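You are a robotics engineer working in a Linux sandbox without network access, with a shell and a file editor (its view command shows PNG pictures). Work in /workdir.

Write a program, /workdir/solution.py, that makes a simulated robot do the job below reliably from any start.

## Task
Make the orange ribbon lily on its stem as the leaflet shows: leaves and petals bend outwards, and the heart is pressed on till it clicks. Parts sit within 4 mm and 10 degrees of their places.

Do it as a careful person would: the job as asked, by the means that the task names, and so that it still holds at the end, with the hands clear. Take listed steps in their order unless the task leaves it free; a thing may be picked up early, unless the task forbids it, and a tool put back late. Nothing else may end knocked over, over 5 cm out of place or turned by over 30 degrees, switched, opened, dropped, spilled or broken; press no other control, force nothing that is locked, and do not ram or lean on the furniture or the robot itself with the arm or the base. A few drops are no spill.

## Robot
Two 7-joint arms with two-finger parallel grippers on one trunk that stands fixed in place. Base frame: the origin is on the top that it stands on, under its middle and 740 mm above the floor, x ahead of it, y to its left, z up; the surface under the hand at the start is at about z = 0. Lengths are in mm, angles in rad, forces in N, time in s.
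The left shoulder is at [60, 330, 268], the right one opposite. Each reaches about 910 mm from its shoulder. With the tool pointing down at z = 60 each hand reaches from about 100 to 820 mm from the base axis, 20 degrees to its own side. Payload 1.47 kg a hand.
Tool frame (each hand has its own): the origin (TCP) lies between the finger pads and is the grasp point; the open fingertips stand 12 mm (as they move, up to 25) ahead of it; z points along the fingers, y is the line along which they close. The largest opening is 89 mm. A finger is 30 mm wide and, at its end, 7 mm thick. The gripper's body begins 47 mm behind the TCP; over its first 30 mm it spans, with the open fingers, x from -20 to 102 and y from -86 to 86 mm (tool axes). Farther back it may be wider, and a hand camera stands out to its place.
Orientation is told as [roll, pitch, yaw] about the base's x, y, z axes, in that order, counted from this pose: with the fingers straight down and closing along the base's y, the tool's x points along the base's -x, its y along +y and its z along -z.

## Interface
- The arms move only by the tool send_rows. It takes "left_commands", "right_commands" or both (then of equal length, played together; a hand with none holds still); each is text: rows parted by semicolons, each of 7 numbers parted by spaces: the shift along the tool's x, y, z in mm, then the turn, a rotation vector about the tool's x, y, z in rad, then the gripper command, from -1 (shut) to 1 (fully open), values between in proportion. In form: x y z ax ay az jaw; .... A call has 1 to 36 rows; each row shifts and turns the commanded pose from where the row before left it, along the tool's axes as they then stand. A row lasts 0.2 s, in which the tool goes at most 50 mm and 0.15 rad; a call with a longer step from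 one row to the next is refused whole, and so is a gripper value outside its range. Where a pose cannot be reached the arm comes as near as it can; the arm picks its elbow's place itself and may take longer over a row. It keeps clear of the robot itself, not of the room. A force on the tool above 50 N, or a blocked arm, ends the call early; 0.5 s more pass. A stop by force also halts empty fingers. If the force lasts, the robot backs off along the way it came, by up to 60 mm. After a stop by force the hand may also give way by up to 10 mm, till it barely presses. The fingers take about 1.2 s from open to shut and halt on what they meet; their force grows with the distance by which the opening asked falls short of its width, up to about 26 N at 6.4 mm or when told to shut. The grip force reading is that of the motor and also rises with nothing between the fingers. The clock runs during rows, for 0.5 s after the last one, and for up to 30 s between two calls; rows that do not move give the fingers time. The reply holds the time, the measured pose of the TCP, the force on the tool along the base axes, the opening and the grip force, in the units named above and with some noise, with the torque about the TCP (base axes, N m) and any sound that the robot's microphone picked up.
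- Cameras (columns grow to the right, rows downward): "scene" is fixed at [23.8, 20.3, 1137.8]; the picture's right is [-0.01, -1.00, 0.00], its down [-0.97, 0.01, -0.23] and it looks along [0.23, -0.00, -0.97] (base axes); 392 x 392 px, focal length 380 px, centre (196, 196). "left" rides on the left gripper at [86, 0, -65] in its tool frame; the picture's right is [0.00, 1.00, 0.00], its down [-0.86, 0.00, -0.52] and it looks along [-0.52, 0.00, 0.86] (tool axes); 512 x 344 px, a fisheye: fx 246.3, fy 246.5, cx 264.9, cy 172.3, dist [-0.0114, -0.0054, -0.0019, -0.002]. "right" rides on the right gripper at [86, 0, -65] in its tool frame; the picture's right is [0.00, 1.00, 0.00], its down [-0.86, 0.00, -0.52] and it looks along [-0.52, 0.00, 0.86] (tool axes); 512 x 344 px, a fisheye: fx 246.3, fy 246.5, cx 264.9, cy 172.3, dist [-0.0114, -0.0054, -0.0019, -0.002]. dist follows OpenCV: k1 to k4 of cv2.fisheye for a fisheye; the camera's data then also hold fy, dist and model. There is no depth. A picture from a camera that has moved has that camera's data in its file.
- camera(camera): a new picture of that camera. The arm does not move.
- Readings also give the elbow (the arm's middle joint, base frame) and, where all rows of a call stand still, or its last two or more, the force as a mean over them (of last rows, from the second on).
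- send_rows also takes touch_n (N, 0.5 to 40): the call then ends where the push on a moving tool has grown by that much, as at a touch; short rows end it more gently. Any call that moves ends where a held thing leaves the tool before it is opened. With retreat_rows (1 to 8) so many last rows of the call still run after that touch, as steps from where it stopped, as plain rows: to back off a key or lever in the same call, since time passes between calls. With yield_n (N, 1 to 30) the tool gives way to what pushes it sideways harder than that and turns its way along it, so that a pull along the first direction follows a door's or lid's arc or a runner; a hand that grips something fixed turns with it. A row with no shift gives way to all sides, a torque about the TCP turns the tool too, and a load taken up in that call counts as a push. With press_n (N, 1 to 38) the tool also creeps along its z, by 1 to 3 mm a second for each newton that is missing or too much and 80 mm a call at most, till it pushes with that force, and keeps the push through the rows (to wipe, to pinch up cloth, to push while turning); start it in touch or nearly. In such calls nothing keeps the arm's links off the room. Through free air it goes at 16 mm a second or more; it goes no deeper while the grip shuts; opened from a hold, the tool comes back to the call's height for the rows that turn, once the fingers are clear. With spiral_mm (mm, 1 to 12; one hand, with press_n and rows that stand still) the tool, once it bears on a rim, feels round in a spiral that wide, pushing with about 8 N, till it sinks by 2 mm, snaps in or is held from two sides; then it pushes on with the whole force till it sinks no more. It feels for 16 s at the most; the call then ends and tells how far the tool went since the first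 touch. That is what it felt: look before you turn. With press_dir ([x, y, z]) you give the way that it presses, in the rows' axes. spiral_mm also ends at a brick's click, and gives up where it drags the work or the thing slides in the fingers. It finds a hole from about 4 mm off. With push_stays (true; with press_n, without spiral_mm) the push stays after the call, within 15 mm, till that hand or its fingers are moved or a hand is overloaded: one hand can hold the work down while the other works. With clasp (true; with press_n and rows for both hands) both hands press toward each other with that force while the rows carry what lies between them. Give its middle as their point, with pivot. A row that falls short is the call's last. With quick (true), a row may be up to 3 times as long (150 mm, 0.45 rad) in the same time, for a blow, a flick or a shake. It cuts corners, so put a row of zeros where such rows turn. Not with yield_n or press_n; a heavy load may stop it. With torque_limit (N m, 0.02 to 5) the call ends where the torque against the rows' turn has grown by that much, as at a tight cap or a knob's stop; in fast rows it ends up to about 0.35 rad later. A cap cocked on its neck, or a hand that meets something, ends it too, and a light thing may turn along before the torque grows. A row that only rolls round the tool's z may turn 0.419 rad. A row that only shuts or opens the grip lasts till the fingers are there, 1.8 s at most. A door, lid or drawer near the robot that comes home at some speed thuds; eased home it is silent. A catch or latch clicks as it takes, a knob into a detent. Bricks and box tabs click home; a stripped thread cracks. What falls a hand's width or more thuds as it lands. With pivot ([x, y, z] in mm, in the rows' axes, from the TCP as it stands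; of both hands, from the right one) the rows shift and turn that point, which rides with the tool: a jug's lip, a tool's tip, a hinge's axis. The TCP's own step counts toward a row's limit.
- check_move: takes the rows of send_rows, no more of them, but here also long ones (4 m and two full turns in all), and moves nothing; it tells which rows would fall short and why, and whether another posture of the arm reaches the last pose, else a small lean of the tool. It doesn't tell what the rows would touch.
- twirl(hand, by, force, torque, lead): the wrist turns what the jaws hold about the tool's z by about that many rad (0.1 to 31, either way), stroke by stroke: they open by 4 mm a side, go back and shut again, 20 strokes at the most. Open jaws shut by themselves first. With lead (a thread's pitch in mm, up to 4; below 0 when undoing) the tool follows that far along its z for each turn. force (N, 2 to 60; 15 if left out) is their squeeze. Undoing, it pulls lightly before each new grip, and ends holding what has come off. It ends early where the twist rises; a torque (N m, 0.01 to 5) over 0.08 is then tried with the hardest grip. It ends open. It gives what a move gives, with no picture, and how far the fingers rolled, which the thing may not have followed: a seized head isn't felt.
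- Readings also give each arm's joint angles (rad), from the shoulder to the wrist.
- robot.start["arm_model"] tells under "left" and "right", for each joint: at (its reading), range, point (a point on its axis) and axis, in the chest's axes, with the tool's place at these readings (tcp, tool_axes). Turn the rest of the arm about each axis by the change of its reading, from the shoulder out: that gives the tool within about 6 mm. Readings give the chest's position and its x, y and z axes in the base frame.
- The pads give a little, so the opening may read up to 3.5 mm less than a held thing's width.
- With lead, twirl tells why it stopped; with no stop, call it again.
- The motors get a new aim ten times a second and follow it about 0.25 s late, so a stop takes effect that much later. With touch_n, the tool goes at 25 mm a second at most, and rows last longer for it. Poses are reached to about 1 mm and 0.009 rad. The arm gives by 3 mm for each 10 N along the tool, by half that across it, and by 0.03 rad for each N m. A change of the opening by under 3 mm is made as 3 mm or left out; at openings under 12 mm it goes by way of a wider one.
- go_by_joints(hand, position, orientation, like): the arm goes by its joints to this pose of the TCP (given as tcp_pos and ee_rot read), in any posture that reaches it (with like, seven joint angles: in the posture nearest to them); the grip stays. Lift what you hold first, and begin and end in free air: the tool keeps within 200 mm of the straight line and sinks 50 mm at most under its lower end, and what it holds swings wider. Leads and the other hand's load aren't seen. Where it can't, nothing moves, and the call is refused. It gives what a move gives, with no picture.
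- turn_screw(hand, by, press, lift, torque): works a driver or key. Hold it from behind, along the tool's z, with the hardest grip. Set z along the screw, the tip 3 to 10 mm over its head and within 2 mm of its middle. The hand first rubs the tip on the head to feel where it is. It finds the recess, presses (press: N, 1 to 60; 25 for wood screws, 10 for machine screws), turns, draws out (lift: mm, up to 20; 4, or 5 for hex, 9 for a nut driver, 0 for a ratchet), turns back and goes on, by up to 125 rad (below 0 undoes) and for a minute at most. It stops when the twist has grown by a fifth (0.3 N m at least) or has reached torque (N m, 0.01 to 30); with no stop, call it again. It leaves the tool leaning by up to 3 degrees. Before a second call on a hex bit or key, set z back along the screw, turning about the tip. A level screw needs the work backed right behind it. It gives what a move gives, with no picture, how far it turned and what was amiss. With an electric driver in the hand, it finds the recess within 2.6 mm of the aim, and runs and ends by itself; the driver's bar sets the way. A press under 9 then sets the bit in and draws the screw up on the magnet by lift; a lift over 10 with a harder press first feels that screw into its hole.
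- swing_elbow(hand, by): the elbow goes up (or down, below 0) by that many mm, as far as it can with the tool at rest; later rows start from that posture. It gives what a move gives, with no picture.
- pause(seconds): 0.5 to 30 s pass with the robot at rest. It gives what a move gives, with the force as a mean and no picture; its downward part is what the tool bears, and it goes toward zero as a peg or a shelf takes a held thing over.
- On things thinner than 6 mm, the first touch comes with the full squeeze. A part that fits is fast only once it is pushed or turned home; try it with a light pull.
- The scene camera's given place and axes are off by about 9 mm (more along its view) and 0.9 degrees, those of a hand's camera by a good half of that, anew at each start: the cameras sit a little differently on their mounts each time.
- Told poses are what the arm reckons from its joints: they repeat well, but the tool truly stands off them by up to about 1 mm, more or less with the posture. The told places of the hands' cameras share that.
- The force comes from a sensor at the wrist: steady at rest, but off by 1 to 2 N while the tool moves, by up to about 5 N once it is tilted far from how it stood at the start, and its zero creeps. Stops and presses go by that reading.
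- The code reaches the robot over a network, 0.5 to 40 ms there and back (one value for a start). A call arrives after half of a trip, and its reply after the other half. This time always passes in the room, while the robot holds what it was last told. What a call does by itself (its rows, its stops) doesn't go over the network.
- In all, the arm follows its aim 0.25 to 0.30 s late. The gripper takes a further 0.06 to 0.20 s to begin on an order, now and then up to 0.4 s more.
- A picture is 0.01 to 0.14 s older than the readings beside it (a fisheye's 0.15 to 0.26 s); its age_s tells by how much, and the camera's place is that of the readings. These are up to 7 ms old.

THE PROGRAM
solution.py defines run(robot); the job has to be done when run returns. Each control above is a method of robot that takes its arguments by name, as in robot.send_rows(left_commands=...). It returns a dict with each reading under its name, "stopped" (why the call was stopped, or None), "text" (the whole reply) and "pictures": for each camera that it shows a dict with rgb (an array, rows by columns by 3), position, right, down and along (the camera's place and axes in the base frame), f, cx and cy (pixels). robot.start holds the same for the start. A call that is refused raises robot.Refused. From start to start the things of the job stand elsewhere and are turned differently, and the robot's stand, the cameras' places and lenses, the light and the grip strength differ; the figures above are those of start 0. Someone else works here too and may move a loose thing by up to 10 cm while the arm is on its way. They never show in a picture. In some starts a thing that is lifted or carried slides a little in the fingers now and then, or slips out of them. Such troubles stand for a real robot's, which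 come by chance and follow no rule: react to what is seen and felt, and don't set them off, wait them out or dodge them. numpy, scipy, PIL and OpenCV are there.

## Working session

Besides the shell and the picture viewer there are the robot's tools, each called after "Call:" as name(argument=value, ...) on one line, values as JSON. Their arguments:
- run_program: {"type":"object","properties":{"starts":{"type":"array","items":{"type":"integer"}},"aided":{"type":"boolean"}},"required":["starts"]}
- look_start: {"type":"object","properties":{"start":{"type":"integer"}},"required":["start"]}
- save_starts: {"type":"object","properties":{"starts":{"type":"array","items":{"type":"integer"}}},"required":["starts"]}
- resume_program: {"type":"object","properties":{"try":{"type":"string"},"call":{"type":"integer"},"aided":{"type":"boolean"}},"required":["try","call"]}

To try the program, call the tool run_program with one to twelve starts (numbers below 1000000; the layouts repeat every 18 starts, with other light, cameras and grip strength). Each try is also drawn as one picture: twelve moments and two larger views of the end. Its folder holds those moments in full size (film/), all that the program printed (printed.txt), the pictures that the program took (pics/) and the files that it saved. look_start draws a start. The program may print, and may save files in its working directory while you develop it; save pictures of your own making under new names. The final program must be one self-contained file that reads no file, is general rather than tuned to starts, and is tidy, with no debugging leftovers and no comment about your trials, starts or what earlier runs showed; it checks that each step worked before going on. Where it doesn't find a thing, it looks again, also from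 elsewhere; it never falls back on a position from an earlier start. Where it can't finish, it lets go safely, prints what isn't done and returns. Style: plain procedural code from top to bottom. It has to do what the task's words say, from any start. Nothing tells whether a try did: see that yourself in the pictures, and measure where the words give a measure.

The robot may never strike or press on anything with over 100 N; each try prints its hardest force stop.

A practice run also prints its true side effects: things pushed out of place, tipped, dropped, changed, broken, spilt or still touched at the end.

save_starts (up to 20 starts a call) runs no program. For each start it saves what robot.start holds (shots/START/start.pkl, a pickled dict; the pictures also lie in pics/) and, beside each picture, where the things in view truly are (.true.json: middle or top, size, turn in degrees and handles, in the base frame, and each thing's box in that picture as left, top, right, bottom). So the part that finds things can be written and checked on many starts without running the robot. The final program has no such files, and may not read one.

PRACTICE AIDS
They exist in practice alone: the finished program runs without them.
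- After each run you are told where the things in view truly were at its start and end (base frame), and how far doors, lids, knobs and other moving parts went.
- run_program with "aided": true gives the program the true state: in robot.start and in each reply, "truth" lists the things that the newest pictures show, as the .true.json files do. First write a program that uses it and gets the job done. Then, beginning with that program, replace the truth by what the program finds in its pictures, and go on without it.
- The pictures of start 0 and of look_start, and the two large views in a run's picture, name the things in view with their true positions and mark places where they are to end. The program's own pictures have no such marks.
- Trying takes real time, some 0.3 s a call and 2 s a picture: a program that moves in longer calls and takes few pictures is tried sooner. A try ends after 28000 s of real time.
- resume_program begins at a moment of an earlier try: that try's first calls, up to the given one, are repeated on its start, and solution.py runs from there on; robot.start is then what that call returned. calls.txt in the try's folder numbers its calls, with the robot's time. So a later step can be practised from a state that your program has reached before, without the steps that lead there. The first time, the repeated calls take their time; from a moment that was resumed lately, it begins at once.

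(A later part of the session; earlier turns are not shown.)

```bash
cd /workdir; cat src/j_plan.py
```

```text
# ---------------------------------------------------------------- grasps, and the room that they need

GRASPS, PINCHES = {}, {}


@functools.lru_cache
def gripper_points(opening):
    """Points all over a gripper: close together on the fingers, wider apart farther back."""
    points = []
    for k, (low, high) in enumerate(gripper_boxes(opening)):
        counts = np.ceil((high - low) / (7 if k < 4 else 22)).astype(int) + 1
        grid = np.stack(np.meshgrid(*map(np.linspace, low, high, counts)), -1).reshape(-1, 3)
        points.append(grid[np.sum((grid == low) | (grid == high), 1) > (k < 12) - (k < 2)])
    return np.vstack(points)


def gripper_distance(points, opening):
    """How far the nearest of each row of points, given in the tool frame, is from the gripper."""
    x, y, z = np.moveaxis(points.astype(np.float32), -1, 0)
    nearest = np.full(x.shape[:-1], np.inf)
    for low, high in gripper_boxes(opening).astype(np.float32):
        beyond = [np.maximum(np.maximum(a - v, v - b), 0) for v, a, b in zip((x, y, z), low, high)]
        nearest = np.minimum(nearest, (beyond[0] ** 2 + beyond[1] ** 2 + beyond[2] ** 2).min(-1, initial=1e6))
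    return np.sqrt(nearest)


def points_of(things, centre):
    """Points on these things round a centre, thinned out with the distance from it."""
    points = np.vstack([np.zeros((0, 3))] + [apply(thing["T"], thing["shape"]["points"])
                                             for thing in things if "points" in thing["shape"]])
    distance = np.linalg.norm(points - centre, axis=1)
    points, size = points[distance < 300], np.select([distance < 45, distance < 80], [2, 4], 9)[distance < 300]
    return points[np.unique(np.column_stack([np.round(points / size[:, None]), size]), axis=0, return_index=True)[1]]


def clearance(tools, openings, things, least=0.5):
    """For many tool poses, the room between the gripper and the solids or things; it is exact only above least."""
    room = np.zeros(len(tools))
    if not len(tools):
        return room
    centre = tools[:, :3, 3].mean(0)
    span = np.linalg.norm(tools[:, :3, 3] - centre, axis=1).max()
    obstacles = points_of(things, centre)
    solids = [name for name in SOLIDS if name != "flower" and solid_distance(centre, [name]) < span + 320]
    for opening in np.unique(openings):
        chosen = np.flatnonzero(np.broadcast_to(openings, room.shape) == opening)
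        for rows in np.array_split(chosen, len(chosen) // 150 + 1):
            points = gripper_points(opening) @ tools[rows, :3, :3].transpose(0, 2, 1) + tools[rows, None, :3, 3]
            room[rows] = points[..., 2].min(1)
            points, rows = points[room[rows] > least], rows[room[rows] > least]
            room[rows] = solid_distance(points, solids).min(1)
            rows = rows[room[rows] > least]
            local = (obstacles - tools[rows, None, :3, 3]) @ tools[rows, :3, :3]
            room[rows] = np.minimum(room[rows], gripper_distance(local, opening))
    return room


def rated(kind, tips):
    """Make grasps of these poses of the fingertips in a part's frame: centred on what lies between the pads, and
    the cheaper the more of the part the pads touch."""
    x, y, z = np.moveaxis((SHAPES[kind]["points"] - tips[:, None, :3, 3]) @ tips[:, :3, :3], -1, 0)
    margin = np.minimum(15 - np.abs(x), np.minimum(-z, z + 38))
    low, high = np.where(margin > 0, y, 40).min(1), np.where(margin > 0, y, -40).max(1)
    touch = np.min([np.sum(ramp(margin, 0, 4) * np.exp(-np.abs(y - edge[:, None])), 1) for edge in (low, high)], 0)
    width = np.maximum(high - low, 0)
    opening = np.maximum(2 * np.round(width / 2) + 7, 13)
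    centre = np.column_stack([0 * width, (low + high) / 2, -fingertip(width)])
    local = np.stack([x, y, z], -1) - centre[:, None]
    free = touch > 0.25
    for size in np.unique(opening[free]):
        rows = free & (opening == size)
        free[rows] = gripper_distance(local[rows], size) > 2
    tools = lifted(tips, times(tips[:, :3, :3], centre))
    return [dict(tool=tools[k], width=width[k], opening=opening[k], cost=3 / touch[k] ** 0.8) for k in np.flatnonzero(free)]


def build_grasps():
    """The grasps with which parts can be put in: blades by their edges, rings by the rim, the heart by its bud.
    Where a blade is hemmed in, it can also be pinched by its faces."""
    for kind in PARTS:
        if kind in BLADES:
            points, turns = [blade_point(kind, along, 1.0) * (1, 0, 1) for along in (0.43, 0.56, 0.68)], (0, 180)
        else:
            points, turns = ([8.2 * Z], range(0, 360, 30)) if kind in RINGS else ([BALL_MIDDLE * Z], (0, 180))
        spots = ((0, 0, 8), (0, 0, 3), (7, 0, 6), (-7, 0, 6), (11, 0, 3), (-11, 0, 3))
        if kind not in GRASPS:
            GRASPS[kind] = rated(kind, np.array([
                pose(point) @ spin(Z, angle) @ spin(Y, lean) @ pose(spot)
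                for point, angle, lean, spot in itertools.product(points, turns, range(0, 360, 12), spots)]))
    for kind in BLADES:
        tips = []
        for along, across in itertools.product((0.2, 0.4, 0.6, 0.8), (-1.0, 1.0)):
            edge, rib, onward = blade_point(kind, np.array([along, along, along + 0.05]), np.array([across, 0, 0]))
            tips += [frame(edge, rib - edge, onward - rib) @ spin(Z, flip) @ spin(Y, lean) @ spin(X, tilt) @ pose(depth * Z)
                     for flip, lean, tilt, depth in itertools.product((0, 180), range(-90, 91, 30), (-15, 0, 15), (6, 10))]
        PINCHES[kind] = [dict(grasp, cost=grasp["cost"] + 5) for grasp in rated(kind, np.array(tips)) if grasp["width"] < 12]


def makeshift_grasps(part):
    """Grasps from above across a lying blade or heart: on its foot, to pass it on, or anywhere else, to move it."""
    kind, T = part["kind"], part["T"]
    if kind in RINGS or T[2, 2] > 0.97:
        return []
    spine = [(pose(height * Z), Z) for height in (-5, -1, 3, 6)]
    for along in (0.3, 0.6, 0.9) * (kind in BLADES):
        here, onward = blade_point(kind, np.array([along, along + 0.05]), 0.0)
        spine.append((pose(here), onward - here))
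    tips = []
    for place, way in spine:
        way = unit(T[:3, :3] @ way)
        for yaw, lean, tilt in itertools.product((0, 20, 160, 180, 200, 340), (-25, 0, 25), (-20, -10, 0, 10, 20)):
            tool = frame((T @ place)[:3, 3], -Z, way) @ spin(Z, yaw) @ spin(Y, lean) @ spin(X, tilt)
            reach = 12 * (place[2, 3] < 10) * (way @ tool[:3, 2])
            tips += [tool @ pose((reach + depth) * Z) for depth in (1, 2, 3, 4.5, 7)]
    return rated(kind, inverse(T) @ np.array(tips))


def column(grasps, name):
    return np.array([grasp[name] for grasp in grasps])


def cost_of(option):
    return option["cost"]


def lifted(poses, by):
    poses = poses.copy()
    poses[..., :3, 3] += by
    return poses


def way_out(tools, distance=45):
    return lifted(tools, -distance * tools[..., :3, 2])


def cramp(room):
    """The cost of having little room."""
    return np.where(room > 0.7, 4 / (np.maximum(room, 0) + 0.5), np.inf)


def lean_cost(tools):
    return 1.5 * (1 + tools[..., 2, 2]) + 4 * np.maximum(0, tools[..., 2, 0])


def pose_key(hand, T):
    return hand, np.round(T[:3] * (4, 4, 4, 1 / 15)).astype(int).tobytes()


def arm_cost(hand, *tools):
    """The cost of the best postures for these tool poses."""
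    total = 0
    for T in tools:
        key = pose_key(hand, T)
        if key not in STATE["arm costs"]:
            STATE["arm costs"][key] = min(good_postures(hand, T, alone=True)[1], default=np.inf)
        total += STATE["arm costs"][key]
        if total == np.inf:
            break
    return total


# ---------------------------------------------------------------- the places on the flower

def the(kind):
    return next(thing for thing in THINGS if thing["kind"] == kind)


def seats_for(kind):
    """The vacant places of a kind of part, as the leaflet shows them: on what each lies and where, how deep the part
    goes in, and from where it is best looked at before."""
    if "leaf" in kind:
        angle, hover = (0, (10, 0, 29)) if kind == "long leaf" else (90, (14, 0, 27))
        distance, _, top = SOCKETS[angle]
        base, place, angles, depth = "pot", (distance, 0, top - SLOT_DEPTH), (angle, angle + 180), SLOT_DEPTH
    elif kind == "large ring":
        base, place, angles, depth, hover = "pot", SHOULDER * Z, range(0, 360, 60), PIN_TOP - SHOULDER, (0, 0, 45)
    elif kind == "small ring":
        base, place, angles, depth, hover = "pot", (SHOULDER + RING_HEIGHT) * Z, range(45, 360, 90), PIN_TOP - SHOULDER - RING_HEIGHT, (0, 0, 32)
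    elif kind == "heart":
        base, place, angles, depth, hover = "small ring", (RING_HEIGHT + 2) * Z, range(0, 360, 15), 7.6, (0, 0, 32)
    else:
        base = "large ring" if kind == "wide petal" else "small ring"
        _, count, distance, _ = RINGS[base]
        place, angles, depth, hover = (distance, 0, RING_HEIGHT - SLOT_DEPTH), range(0, 360, 360 // count), SLOT_DEPTH, (4, 0, 24)
    feet = np.array([thing["T"][:3, 3] for thing in THINGS if thing["home"]])
    # The heart is let go short of its seat, where the fingers still have room between the petals.
    seats, short = [], 5 if kind == "heart" else 0
    for angle in angles:
        local = spin(Z, angle) @ pose(place)
        T = the(base)["T"] @ local
        if np.linalg.norm(feet - T[:3, 3], axis=1).min() > 5:
            seats.append(dict(base=the(base), local=local, depth=depth, hover=T[:3, :3] @ hover, short=short))
    return seats


def place_of(seat):
    return seat["base"]["T"] @ seat["local"]


def in_seat(part, seat):
    """Is a part, as last measured, in this seat?"""
    T = place_of(seat)
    return gap(part["T"], T)[0] < 3 and differ(part["kind"], part["T"][:3, :3], T[:3, :3]) < 9


# ---------------------------------------------------------------- choosing how to take a part and where to put it

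def whims(part, count):
    """Random costs, so that a part is tried in another way after each failure."""
    return STATE["chance"].random(count) * 2 * min(part["failures"], 3)


def pickings(part, grasps, holder=None):
    """Those grasps for which there is room where the part is now, with the cost of that added, the cheapest first."""
    others = neighbours(middle_of(part), part) + ([gripper_of(holder)] if holder else [])
    tools, openings = part["T"] @ column(grasps, "tool"), column(grasps, "opening")
    cost = column(grasps, "cost") + whims(part, len(grasps))
    cost += np.where(tools[:, 2, 2] < (0.6 if holder else -0.2), lean_cost(tools), np.inf)
    for poses, share in ((tools, 1), (way_out(tools), 0.2), (lifted(tools, 30 * Z), 0.2))[:2 if holder else 3]:
        rows = np.flatnonzero(np.isfinite(cost))
        cost[rows] += share * cramp(clearance(poses[rows], openings[rows], others))
    return [dict(grasps[k], cost=cost[k]) for k in np.argsort(cost) if cost[k] < np.inf]


def parted(kind, width):
    """The opening that lets go of a part; the heart leaves the fingers little room between the petals."""
    return np.maximum(width + (3.3 if kind == "heart" else 4.5), 12.5)


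def placings(part, grasps, leeway=1):
    """The ways to bring a part to a seat with these grasps and let go there, with that cost added, the cheapest first.
    With more leeway the fingers may brush the petals where a part is let go short of its seat."""
    seats, options = seats_for(part["kind"]), []
    for seat in seats * bool(grasps):
        others = neighbours(place_of(seat)[:3, 3], part)
        tools = lifted(place_of(seat) @ column(grasps, "tool"), leeway * seat["short"] * Z)
        openings = 2 * np.round(parted(part["kind"], column(grasps, "width")) / 2 - 0.2)
        cost = column(grasps, "cost") + whims(part, 1) + np.where(tools[:, 2, 2] < 0.1, lean_cost(tools), np.inf)
        cost[np.argsort(cost)[2400 // max(len(seats), 4):]] = np.inf
        for poses, share in ((tools, 2), (lifted(tools, seat["depth"] * Z), 1), (way_out(tools), 0.2),
                             (lifted(tools, seat["hover"]), 0.5), (lifted(tools, seat["hover"] + 50 * Z), 0.2)):
            rows = np.flatnonzero(np.isfinite(cost))
            cost[rows] += share * cramp(clearance(poses[rows], openings[rows], others) - 0.7)
        options += [dict(grasps[k], cost=cost[k], seat=seat) for k in np.flatnonzero(np.isfinite(cost))]
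    return sorted(options, key=cost_of)


def handiest(options, hands, part=None):
    """The cheapest option once the arm's postures count too: at the option's seat, and at the part if it is given."""
    best = None
    for option in options[:400]:
        if best and option["cost"] + 1 > best["cost"]:
            break
        tools = [part["T"] @ option["tool"], way_out(part["T"] @ option["tool"])] if part else []
        if "seat" in option:
            tool = place_of(option["seat"]) @ option["tool"]
            tools += [tool, shifted(tool, option["seat"]["hover"] + 60 * Z)]
        for hand in hands:
            cost = option["cost"] + arm_cost(hand, *tools) / 2
            if cost < (best["cost"] if best else np.inf):
                best = dict(option, cost=cost, hand=hand)
    return best


def room_between(first, seconds):
    """The room between a gripper at one grasp of a part, and the other gripper at each of these grasps."""
    points = apply(first["tool"], gripper_points(first["opening"]))
    tools, openings = column(seconds, "tool"), column(seconds, "opening")
    local = (points - tools[:, None, :3, 3]) @ tools[:, :3, :3]
    room = np.zeros(len(seconds))
    for opening in np.unique(openings):
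        room[openings == opening] = gripper_distance(local[openings == opening], opening)
    return room


def plan_pick(part, hands):
    """How to take a loose part: so that it can go straight to its seat, be passed to the other hand, or at least be
    laid down where there is more room."""
    proper = pickings(part, GRASPS[part["kind"]])
    direct = handiest(placings(part, proper), hands, part)
    if direct and direct["cost"] < 12:
        return direct
    makeshift = makeshift_grasps(part) + PINCHES.get(part["kind"], [])
    firsts = sorted(proper[:60] + (pickings(part, makeshift)[:200] if makeshift else []), key=cost_of)
    seconds = list({id(option["tool"]): option for option in placings(part, GRASPS[part["kind"]])[::-1]}.values())
    seconds = sorted(seconds, key=cost_of)[:120]
    plans = [direct] * bool(direct)
    for first in firsts * bool(seconds):
        limit = min(map(cost_of, plans), default=np.inf) - 1
        if first["cost"] + 3 + seconds[0]["cost"] < limit:
            onward = column(seconds, "cost") + 2 * cramp(room_between(first, seconds) - 0.7)
            option = dict(first, cost=first["cost"] + 3 + min(onward.min(), 25))
            plans += filter(None, [option["cost"] < limit and handiest([option], hands, part)])
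    return min(plans, key=cost_of, default=None)


def grasp_now(hand):
    width = float(reading(hand, "opening"))
    return dict(tool=inverse(STATE[hand]["load"][1]), width=width, opening=max(2 * round(width / 2) + 7, 13), cost=0.0)


def placings_now(hand):
    """The ways to bring the held part to a seat as it sits in the fingers."""
    return placings(STATE[hand]["load"][0], [grasp_now(hand)], leeway=2.2)


def plan_meeting(hand):
    """A pose in free air in which the other hand can take the held part over, or else at least look at it."""
    part, grip = STATE[hand]["load"]
    grasps = GRASPS[part["kind"]]
    costs = 2 * cramp(room_between(grasp_now(hand), grasps) - 0.7)
    free = [dict(grasp, cost=grasp["cost"] + cost) for grasp, cost in zip(grasps, costs) if cost < np.inf]
    second = handiest(placings(part, free), [other(hand)])
    relative = {hand: pose(), other(hand): grip @ second["tool"]} if second else {hand: pose()}
    spots = np.array(list(itertools.product((200, 280, 360, 440), range(-240, 241, 60), (150, 220, 300, 380))))
    spots = spots[solid_distance(spots) > 125]
    turns = np.array([pose(R=R) for R in Rotation.random(1500, random_state=0).as_matrix()])
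    cost = sum(lean_cost(turns @ T) + 2 * side(which) * (turns @ T)[:, 1, 2] * (1 + ((turns @ T)[:, 1, 2] * side(which) > 0))
               + 3 * np.maximum(0, (turns @ T)[:, 2, 2] + 0.3) + np.maximum(0, -(turns @ T)[:, 0, 2]) for which, T in relative.items())
    cost = cost[:, None] + spots[:, 2] / 150 + np.abs(spots[:, 1]) / 150 + whims(part, len(spots))
    options = []
    for k, j in zip(*np.unravel_index(np.argsort(cost, None)[:400], cost.shape)):
        tools = {which: pose(spots[j]) @ turns[k] @ T for which, T in relative.items()}
        if len(options) > 2 and cost[k, j] + 2 > min(option[0] for option in options):
            break
        total = cost[k, j] + sum(arm_cost(which, T, way_out(T)) / 2 for which, T in tools.items())
        if total < np.inf and clearance(np.array([*tools.values()]), 89, neighbours(spots[j], part), 30).min() > 30:
            options.append((total, tools[hand]))
    return [T for _, T in sorted(options, key=lambda option: option[0])]
```

```bash
cd /workdir; cat src/d_vision.py src/g_motion.py src/h_sight.py
```

```text
# ---------------------------------------------------------------- pictures, and fitting meshes to their edges

# In pixels: how far outside a painted edge it seems to lie, and how far the fringes of the heart stray from its mesh.
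EDGE_BIAS, FRINGES = 0.2, 1.4


def project(view, points):
    """Pixels of points of the base frame in a fisheye picture."""
    P = (points - view["camera"][:3, 3]) @ view["camera"][:3, :3]
    r = np.hypot(P[..., 0], P[..., 1]) + 1e-9
    angle = np.arctan2(r, P[..., 2])
    scale = angle * np.polyval(view["lens"], np.minimum(angle, 1.4) ** 2) / r
    return P[..., :2] * scale[..., None] * view["focal"] + view["centre"]


def rays(view, pixels):
    """Directions in the base frame along which these pixels look."""
    xy = (np.asarray(pixels, float) - view["centre"]) / view["focal"]
    r = np.linalg.norm(xy, axis=-1) + 1e-9
    angle = r
    for _ in range(5):
        angle = r / np.polyval(view["lens"], np.minimum(angle, 1.4) ** 2)
    P = np.concatenate([xy * (np.sin(angle) / r)[..., None], np.cos(angle)[..., None]], -1)
    return P @ view["camera"][:3, :3].T


def sample(image, pixels):
    pixels = pixels.astype(np.float32)
    return cv2.remap(image, pixels[..., 0], pixels[..., 1], cv2.INTER_LINEAR, borderMode=cv2.BORDER_REPLICATE)


def pixel_index(view, points):
    """Row and column of the pixels that show these points; points out of the picture land on its border."""
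    height, width = view["rgb"].shape[:2]
    pixels = np.clip(project(view, points) + 0.5, 0, (width - 1, height - 1)).astype(int)
    return pixels[..., 1], pixels[..., 0]


def ramp(value, low, high):
    return np.clip((value - low) / (high - low), 0, 1)


def paints(rgb):
    """For each paint, how much every pixel looks like it."""
    r, g, b = cv2.GaussianBlur(rgb, (0, 0), 0.6).transpose(2, 0, 1)
    red = ramp((r - 2 * g + b) / (r + g + 12), 0.07, 0.2) * ramp(r - g, 10, 22)
    light = np.maximum(r, g)
    ground = cv2.GaussianBlur(cv2.morphologyEx(light, cv2.MORPH_CLOSE, np.ones((15, 15))), (0, 0), 2)
    dark = ramp(light / (ground + 1), 0.72, 0.5) * (1 - red)
    black = np.maximum(ramp(light, 80, 50) * (1 - red), dark)
    green = np.maximum(ramp((g - np.maximum(r, b)) / (g + 12), 0.06, 0.2), 0.85 * dark)
    return np.dstack([0 * r, red, green, black, ramp((r - g) / (r + g + 12), 0.1, 0.2)]).astype(np.float32)


def inside_picture(view, pixels):
    height, width = view["rgb"].shape[:2]
    return (np.all((pixels > 3) & (pixels < (width - 4, height - 4)), -1)
            & (np.linalg.norm(pixels - view["centre"], axis=-1) < 248))


def crossings(eye, points, triangles):
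    """For each line of sight through a point: does it cross a triangle at all, and does it before the point?"""
    if not len(triangles) or not len(points):
        return np.zeros(len(points), bool), np.zeros(len(points), bool)
    P, corners = points - eye, triangles - eye
    axis = unit(unit(P).mean(0))
    cone = np.arccos(np.clip((unit(P) @ axis).min(), -1, 1))
    ways = unit(corners)
    span = np.linalg.norm(ways - np.roll(ways, 1, 1), axis=2).max(1)
    corners = corners[np.arccos(np.clip(ways @ axis, -1, 1)).min(1) < cone + 1.2 * span]
    planes = np.cross(corners, np.roll(corners, -1, 1))
    planes /= np.sum(planes[:, 0] * corners[:, 2], 1)[:, None, None] + 1e-9
    u, v, w = (P @ planes[:, k].T for k in range(3))
    crossed = (u > 0) & (v > 0) & (w > 0)
    before = u + v + w > 1 + 0.8 / np.linalg.norm(P, axis=1)[:, None]
    return crossed.any(1), (crossed & before).any(1)


def triangles_of(things):
    return np.concatenate([np.zeros((0, 3, 3))] + [apply(T, shape["V"])[shape["F"]] for shape, T in things])


def outline(shape, T, view, cover, alike, spacing):
    """Visible points on the edges of a mesh: in its frame, with their outward directions in the picture, their paints,
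    and their worth, which is less in front of triangles of a like colour."""
    eye = view["camera"][:3, 3]
    facing = np.sum(shape["normal"] * (apply(inverse(T), eye) - shape["centroid"]), 1) > 0
    a, b = facing[shape["sides"]].T
    chosen = shape["rim"] | (a != b) | (shape["crease"] & a & b)
    ends = shape["V"][shape["edges"][chosen]]
    face = np.where(a, *shape["sides"].T)[chosen]
    pixels = project(view, apply(T, ends))
    length = np.linalg.norm(pixels[:, 1] - pixels[:, 0], axis=1) + 1e-6
    total = np.cumsum(length)
    along = np.arange(spacing / 2, total[-1], spacing)
    k = np.searchsorted(total, along)
    way = ends[k, 1] - ends[k, 0]
    points = ends[k, 1] - way * ((total[k] - along) / length[k])[:, None]
    world = apply(T, points)
    out = unit(np.cross(way @ T[:3, :3].T, world - eye))
    out *= np.sign(np.sum(out * (world - apply(T, shape["centroid"][face[k]])), 1))[:, None]
    pixels = project(view, world)
    keep = inside_picture(view, pixels)
    backed, hidden = crossings(eye, world + 0.15 * out, triangles_of([(shape, T)]))
    keep &= ~hidden
    keep[keep] = ~crossings(eye, (world + 0.4 * out)[keep], cover)[1]
    tangent = unit(project(view, apply(T, points + 0.05 * unit(way))) - pixels)
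    normal = tangent[:, ::-1] * (1, -1)
    normal *= np.sign(np.sum(normal * (project(view, world + 0.1 * out) - pixels), 1))[:, None]
    faint = crossings(eye, (world + 0.4 * out)[keep], alike)[0]
    paint = np.where(backed[keep] | faint, PLAIN, shape["paint"][face[k[keep]]])
    return points[keep], normal[keep], paint, np.where(faint, 0.3, 1)


def find_edges(view, pixels, normal, paint, reach):
    """Along each normal the likeliest edge within reach: its offset in pixels, and how much to trust it."""
    steps = np.arange(-reach - 2, reach + 2.1, 0.5)
    line = pixels[:, None] + steps[:, None] * normal[:, None]
    side = normal[:, None, ::-1] * (0.7, -0.7)
    colour = (sample(view["rgb"], line + side) + sample(view["rgb"], line - side)) / 2
    slope = np.linalg.norm(colour[:, 4:] - colour[:, :-4] + colour[:, 3:-1] - colour[:, 1:-3], axis=2)
    rows = np.arange(len(pixels))
    painted = np.dstack([sample(view["paint"][..., :4], line), sample(view["paint"][..., 4], line)])[rows, :, paint]
    leaves = np.clip(painted[:, :-8] - painted[:, 8:], 0, 1)
    before, middle, after = slope[:, 1:-3], slope[:, 2:-2], slope[:, 3:-1]
    trust = np.where(paint[:, None] == PLAIN, 0.5, 0.15 + 0.85 * leaves) * middle / (middle + 40)
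    trust *= (middle >= before) & (middle > after) & (middle > 12)
    k = np.argmax(trust * np.exp(-0.5 * (steps[4:-4] / (0.7 * reach)) ** 2), 1)
    before, middle, after = before[rows, k], middle[rows, k], after[rows, k]
    fraction = np.clip(0.5 * (before - after) / (before - 2 * middle + after - 1e-6), -0.5, 0.5)
    return steps[4:-4][k] + 0.5 * fraction, trust[rows, k]


def fit(things, views, reaches, gives, standing=()):
    """Move the things till their edges lie on those in the pictures.

    Each give tells how far a thing may turn about and shift along the base axes (degrees, mm). Every camera may be off
    by its view's slack, and is moved too. Returns for each thing and view the number of edge points that were found and looked for."""
    count = 6 * len(things)
    stiffness = 1 / np.concatenate([*(np.r_[np.radians(give[:3]), give[3:]] for give in gives),
                                    np.repeat([view["slack"] for view in views], 3)]) ** 2
    total = np.zeros(len(stiffness))
    fixed = triangles_of([(thing["shape"], thing["T"]) for thing in standing])
    seen = np.zeros((len(things), len(views), 2))
    for reach in reaches:
        H, slope = np.diag(stiffness), -stiffness * total
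        for i, thing in enumerate(things):
            rest = triangles_of([(rest["shape"], rest["T"]) for rest in things if rest is not thing])
            alike = triangles_of([(near["shape"], near["T"]) for near in standing
                                  if near["shape"].get("colour") == thing["shape"].get("colour") == RED])
            for j, view in enumerate(views):
                cover = np.concatenate([fixed, rest, view["cover"]])
                points, normal, paint, worth = outline(thing["shape"], thing["T"], view, cover, alike, max(1.5, reach / 1.5))
                if not len(points):
                    seen[i, j] = 0
                    continue
                world = apply(thing["T"], points)
                pixels = project(view, world)
                gradient = np.sum((project(view, world + 0.01 * np.eye(3)[:, None]) - pixels) * normal, 2).T / 0.01
                offset, trust = find_edges(view, pixels - EDGE_BIAS * normal * (paint > 0)[:, None], normal, paint, reach)
                spread = max(0.4, reach / 3)
                weight = trust / (1 + (offset / spread) ** 2) ** 2 / spread ** 2
                if "focus" in thing:
                    weight /= 1 + (np.linalg.norm(points - thing["focus"], axis=1) / 30) ** 4
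                J = np.hstack([np.cross(world - middle_of(thing), gradient), gradient, -gradient])
                rows = np.r_[6 * i:6 * i + 6, count + 3 * j:count + 3 * j + 3]
                H[np.ix_(rows, rows)] += J.T @ (J * weight[:, None])
                slope[rows] += J.T @ (weight * offset)
                seen[i, j] = worth @ ((np.abs(offset) < (FRINGES if thing["kind"] == "heart" else 0.8)) & (trust > 0.1)), worth.sum()
        step = np.linalg.solve(H, slope)
        total += step
        for thing, change in zip(things, step[:count].reshape(-1, 6)):
            middle = middle_of(thing)
            thing["T"] = pose(middle + change[3:], turn(change[:3])) @ pose(-middle) @ thing["T"]
        for view, change in zip(views, step[count:].reshape(-1, 3)):
            view["camera"] = shifted(view["camera"], change)
    if DEBUG: LAST[:] = views
    return seen


def support(seen):
    """The share of a thing's edge points that were found in the pictures."""
    found, sought = seen.reshape(-1, 2).sum(0)
    return found / (sought + 5)


def silhouette(view, triangles, grow=0):
    """The pixels that these triangles cover."""
    image = np.zeros(view["rgb"].shape[:2], np.uint8)
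    ahead = unit(triangles - view["camera"][:3, 3]) @ view["camera"][:3, 2] > 0.15
    for corners in np.round(8 * project(view, triangles[ahead.all(1)])).astype(np.int32):
        cv2.fillConvexPoly(image, corners, 1, shift=3)
    return cv2.dilate(image, cv2.getStructuringElement(cv2.MORPH_ELLIPSE, (2 * grow + 1,) * 2)) > 0


# ---------------------------------------------------------------- moving the arms

STATE = {}
FULL_OPENING = 89.0


def other(hand):
    return HANDS[1 - HANDS.index(hand)]


def side(hand):
    return 1 - 2 * HANDS.index(hand)


def reading(hand, name):
    return np.array(STATE["reply"][f"{hand}_{name}"], float)


def joints_now(hand):
    return reading(hand, "joint angles")


def tcp_now(hand):
    return pose(reading(hand, "tcp_pos"), Rotation.from_euler("xyz", reading(hand, "ee_rot")).as_matrix() @ DOWN)


def tool_of(hand, tcp):
    """The frame between the finger pads, which lies a little off the told TCP."""
    return shifted(tcp @ pose(STATE[hand]["offset"]), STATE[hand]["shift"])


def tcp_of(hand, tool):
    return shifted(tool @ pose(-STATE[hand]["offset"]), -STATE[hand]["shift"])


def tool_now(hand):
    return tool_of(hand, tcp_now(hand))


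def aim(hand):
    return tool_of(hand, STATE[hand]["aim"])


def mount(hand):
    """The camera in the frame between the finger pads."""
    return pose(-STATE[hand]["offset"]) @ STATE[hand]["told mount"] @ STATE[hand]["error"]


def rows_through(hand, poses, step, angle=0.14):
    rows, here = [], STATE[hand]["aim"]
    for T in poses:
        T = tcp_of(hand, T)
        way, rotation = T[:3, 3] - here[:3, 3], turn_vector(here[:3, :3].T @ T[:3, :3])
        count = int(max(1, np.ceil(np.linalg.norm(way) / step), np.ceil(np.linalg.norm(rotation) / angle)))
        for k in range(count):
            rows.append(np.r_[way @ here[:3, :3] @ turn(rotation * k / count), rotation] / count)
        here = T
    return rows, here


def commands(hand, rows):
    jaw = 2 * STATE[hand]["opening"] / FULL_OPENING - 1
    return {f"{hand}_commands": "; ".join(" ".join(f"{value:.6f}" for value in (*row, jaw)) for row in rows)}


def reachable(hand, *poses):
    rows, _ = rows_through(hand, poses, 150, 0.5)
    return "every row" in STATE["robot"].check_move(**commands(hand, rows))["text"]


def move(hand, *poses, step=40, still=2, **options):
    """Go through the poses on straight lines and come to rest; tell whether the last one was reached."""
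    rows, end = rows_through(hand, poses, step)
    calls = [rows[first:first + 28] for first in range(0, len(rows) or 1, 28)]
    calls[-1] += [np.zeros(6)] * still
    for call in calls:
        STATE["reply"] = STATE["robot"].send_rows(**commands(hand, call), **options)
        STATE["clicked"] |= "snap" in STATE["reply"]["text"] or "click" in STATE["reply"]["text"]
        if STATE["reply"]["stopped"]:
            break
    distance, angle = gap(tcp_now(hand), end)
    arrived = not STATE["reply"]["stopped"] and distance < 9 and angle < 4
    STATE[hand]["aim"] = end if arrived else tcp_now(hand)
    carry(hand)
    return arrived


def carry(hand):
    """Keep the known pose of a held part with the hand; one that has slipped out is somewhere underneath."""
    if STATE[hand]["load"]:
        part, grip = STATE[hand]["load"]
        part["T"] = tool_now(hand) @ grip
        if reading(hand, "opening") < 0.5:
            if DEBUG: note('   SLIPPED OUT', part['kind'], middle_of(part))
            STATE[hand]["load"] = None
            part["T"] = shifted(part["T"], (15 - middle_of(part)[2]) * Z)


def set_opening(hand, opening):
    STATE[hand]["opening"] = float(np.clip(opening, 0, FULL_OPENING))
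    move(hand, still=4)


def swing(hand, T, joints):
    """Go to a pose by the joints, in a given posture."""
    tcp = tcp_of(hand, T)
    if DEBUG: before = joints_now(hand)
    try:
        STATE["reply"] = STATE["robot"].go_by_joints(
            hand=hand, position=tcp[:3, 3].tolist(), like=joints.tolist(),
            orientation=Rotation.from_matrix(tcp[:3, :3] @ DOWN).as_euler("xyz").tolist())
    except STATE["robot"].Refused:
        if DEBUG: SWINGS.append((hand, joints_now(hand), joints, None, joints_now(other(hand))))
        return False
    if DEBUG: SWINGS.append((hand, before, joints, joints_now(hand), joints_now(other(hand))))
    arrived = gap(tcp_now(hand), tcp)[0] < 5
    STATE[hand]["aim"] = tcp if arrived else tcp_now(hand)
    carry(hand)
    return arrived


def begin(robot):
    STATE.update(robot=robot, reply=robot.start, chance=np.random.default_rng(0), stale=False, clicked=False, checked=False)
    STATE["arm costs"] = {}
    read_arms(robot.start)
    set_up_room(robot.start)
    for hand in HANDS:
        STATE[hand] = dict(aim=tcp_now(hand), opening=FULL_OPENING, offset=np.zeros(3), shift=np.zeros(3), error=pose(),
                           load=None, trail=[])
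        STATE[hand]["told mount"] = inverse(tcp_now(hand)) @ told_camera(robot.start["pictures"][hand])
        STATE[hand]["resting"] = resting_posture(hand)


# ---------------------------------------------------------------- taking pictures, and calibrating the cameras

def told_camera(picture):
    return frame(picture["position"], picture["along"], picture["right"])


def gripper_triangles(tool, opening, grow=0.5):
    pieces = [box(low - grow, high + grow) for low, high in gripper_boxes(opening)]
    return np.concatenate([apply(tool, V)[F] for V, F, _ in pieces])


def settle(view):
    """Work out where the camera and its gripper were, by the calibration as it stands."""
    state = STATE[view["hand"]]
    view["camera"] = shifted(view["told"] @ state["error"], state["shift"])
    view["tool"] = view["camera"] @ inverse(mount(view["hand"]))
    view["cover"] = np.concatenate([gripper_triangles(view["tool"], view["opening"])[:12 * 9], view["other gripper"]])
    rows, columns = np.indices(view["rgb"].shape[:2])
    coloured = (view["paint"][..., RED] > 0.5) | (view["paint"][..., GREEN] > 0.9)
    view["open"] = inside_picture(view, np.dstack([columns, rows])) & (coloured | ~silhouette(view, view["cover"], 2))


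def look(hand):
    picture = STATE["robot"].camera(camera=hand)["pictures"][hand]
    rgb = picture["rgb"].astype(np.float32)
    view = dict(hand=hand, rgb=rgb, paint=paints(rgb), told=told_camera(picture), slack=0.25,
                opening=reading(hand, "opening"), lens=np.r_[picture["dist"][::-1], 1],
                focal=np.array([picture["f"], picture["fy"]]), centre=np.array([picture["cx"], picture["cy"]]))
    view["other gripper"] = gripper_triangles(tool_now(other(hand)), reading(other(hand), "opening"), 1.0)
    settle(view)
    return view


def features(view):
    bright = (cv2.GaussianBlur(view["rgb"].max(2), (0, 0), 1.5) > 62).astype(np.uint8)
    square = np.ones((13, 13), np.uint8)
    mask = cv2.erode(cv2.morphologyEx(bright, cv2.MORPH_CLOSE, square), square)
    sift = cv2.SIFT_create(contrastThreshold=0.01, enable_precise_upscale=True)
    spots, codes = sift.detectAndCompute(cv2.cvtColor(view["rgb"].astype(np.uint8), cv2.COLOR_RGB2GRAY), mask)
    keep = [k for k, spot in enumerate(spots) if spot.size < 7]
    ways = rays(view, [spots[k].pt for k in keep])
    return ways, np.sqrt(codes[keep] / codes[keep].sum(1, keepdims=True))


def matched_rays(views):
    """Pairs of views, and pairs of rays of theirs that look at the same spot."""
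    found = [features(view) for view in views]
    pairs, ways = [], []
    for i, (a, codes_a) in enumerate(found):
        for j, (b, codes_b) in enumerate(found[:i]):
            alike = codes_a @ codes_b.T
            alike[np.abs(unit(np.cross(views[j]["camera"][:3, 3] - views[i]["camera"][:3, 3], a)) @ b.T) > 0.07] = 0
            second, best = np.sqrt(2 - 2 * np.clip(np.sort(alike, 1)[:, -2:].T, 0, 1))
            partner = alike.argmax(1)
            good = (best < 0.62 * second) & (best < 0.33) & (alike.argmax(0)[partner] == np.arange(len(a)))
            pairs += [(i, j)] * good.sum()
            ways.append(np.stack([a[good], b[partner[good]]], 1))
    return np.array(pairs), np.concatenate(ways)


def ray_misses(eyes, ways):
    """By how many pixels each pair of rays misses each other."""
    planes = np.cross((eyes[:, 1] - eyes[:, 0])[:, None], ways)
    return 246 * np.sum(planes[:, 0] * ways[:, 1], 1) / np.linalg.norm(planes, axis=(1, 2))


def meeting_points(eyes, ways):
    """Where pairs of rays meet; those that cross too flatly are left out."""
    base, normal = eyes[:, 1] - eyes[:, 0], np.cross(ways[:, 0], ways[:, 1])
    sine = np.sum(normal ** 2, 1)
    along = np.sum(np.cross(base, ways[:, 1]) * normal, 1) / (sine + 1e-9)
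    return (eyes[:, 0] + along[:, None] * ways[:, 0])[(sine > 0.04) & (along > 60) & (along < 900)]


def calibrate(views):
    """Find how each camera sits on its hand and how each arm stands to the other; return the spots seen in the room."""
    pairs, ways = matched_rays(views)
    cameras = np.array([view["camera"] for view in views])
    gives = np.r_[np.tile([0.03] * 3 + [15] * 3 + [2] * 3, 2), np.tile([0.001] * 3 + [0.5] * 3, len(views))]
    effect = np.zeros((len(views), 6, len(gives)))
    for k, view in enumerate(views):
        first = 9 * HANDS.index(view["hand"])
        effect[k, :, first:first + 6] = np.kron(np.eye(2), cameras[k, :3, :3])
        effect[k, 3:, first + 6:first + 9] = np.eye(3)
        effect[k, :, 18 + 6 * k:24 + 6 * k] = np.eye(6)

    def moved(changes):
        turned = times(turn(changes[..., :3].reshape(-1, 3)), ways.reshape(-1, 3))
        return cameras[pairs, :3, 3] + changes[..., 3:], turned.reshape(ways.shape)

    values = np.zeros(len(gives))
    for spread in (5, 3, 2, 1, 0.5, 0.4, 0.3, 0.3):
        changes = (effect @ values)[pairs]
        miss = ray_misses(*moved(changes))
        slopes = np.array([ray_misses(*moved(changes + nudge)) - miss for nudge in 1e-5 * np.eye(12).reshape(12, 2, 6)])
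        J = np.einsum("kn,nkp->np", slopes / 1e-5, effect[pairs].reshape(len(pairs), 12, -1))
        weight = 0.5 / (1 + (miss / spread) ** 2) ** 2 / spread ** 2
        values -= np.linalg.solve(J.T @ (J * weight[:, None]) + np.diag(gives ** -2.0),
                                  J.T @ (weight * miss) + values / gives ** 2)
    eyes, turned = moved((effect @ values)[pairs])
    good = np.abs(ray_misses(eyes, turned)) < 0.6
    for hand, found in zip(HANDS, values[:18].reshape(2, 9)):
        STATE[hand]["error"] = STATE[hand]["error"] @ pose(found[3:6], turn(found[:3]))
        STATE[hand]["shift"] = STATE[hand]["shift"] + found[6:]
    for view, change in zip(views, values[18:].reshape(-1, 6)):
        view["told"] = pose(view["told"][:3, 3] + change[3:], turn(change[:3]) @ view["told"][:3, :3])
        settle(view)
    return meeting_points(eyes[good], turned[good])


def find_fingers(hand, views):
    """Measure where the fingers truly are on the hand; they look the same in all its pictures."""
    opening = views[0]["opening"]
    shape = mesh([box(np.maximum(low, (-15, -99, -99)), high, BLACK) for low, high in gripper_boxes(opening)[:4]])
    shape["crease"][:] = False
    knuckles = gripper_triangles(pose(), opening, 1.5)[12 * 4:12 * 9]
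    fingers = dict(shape=shape, T=pose())
    own = [dict(view, camera=mount(hand), cover=knuckles, slack=0.01) for view in views]
    fit([fingers], own, (8, 6, 6, 4, 4, 3, 2, 2), [(0.01, 0.01, 0.01, 3, 3, 3)])
    STATE[hand]["offset"] = STATE[hand]["offset"] + fingers["T"][:3, 3]
    for view in views:
        settle(view)
```

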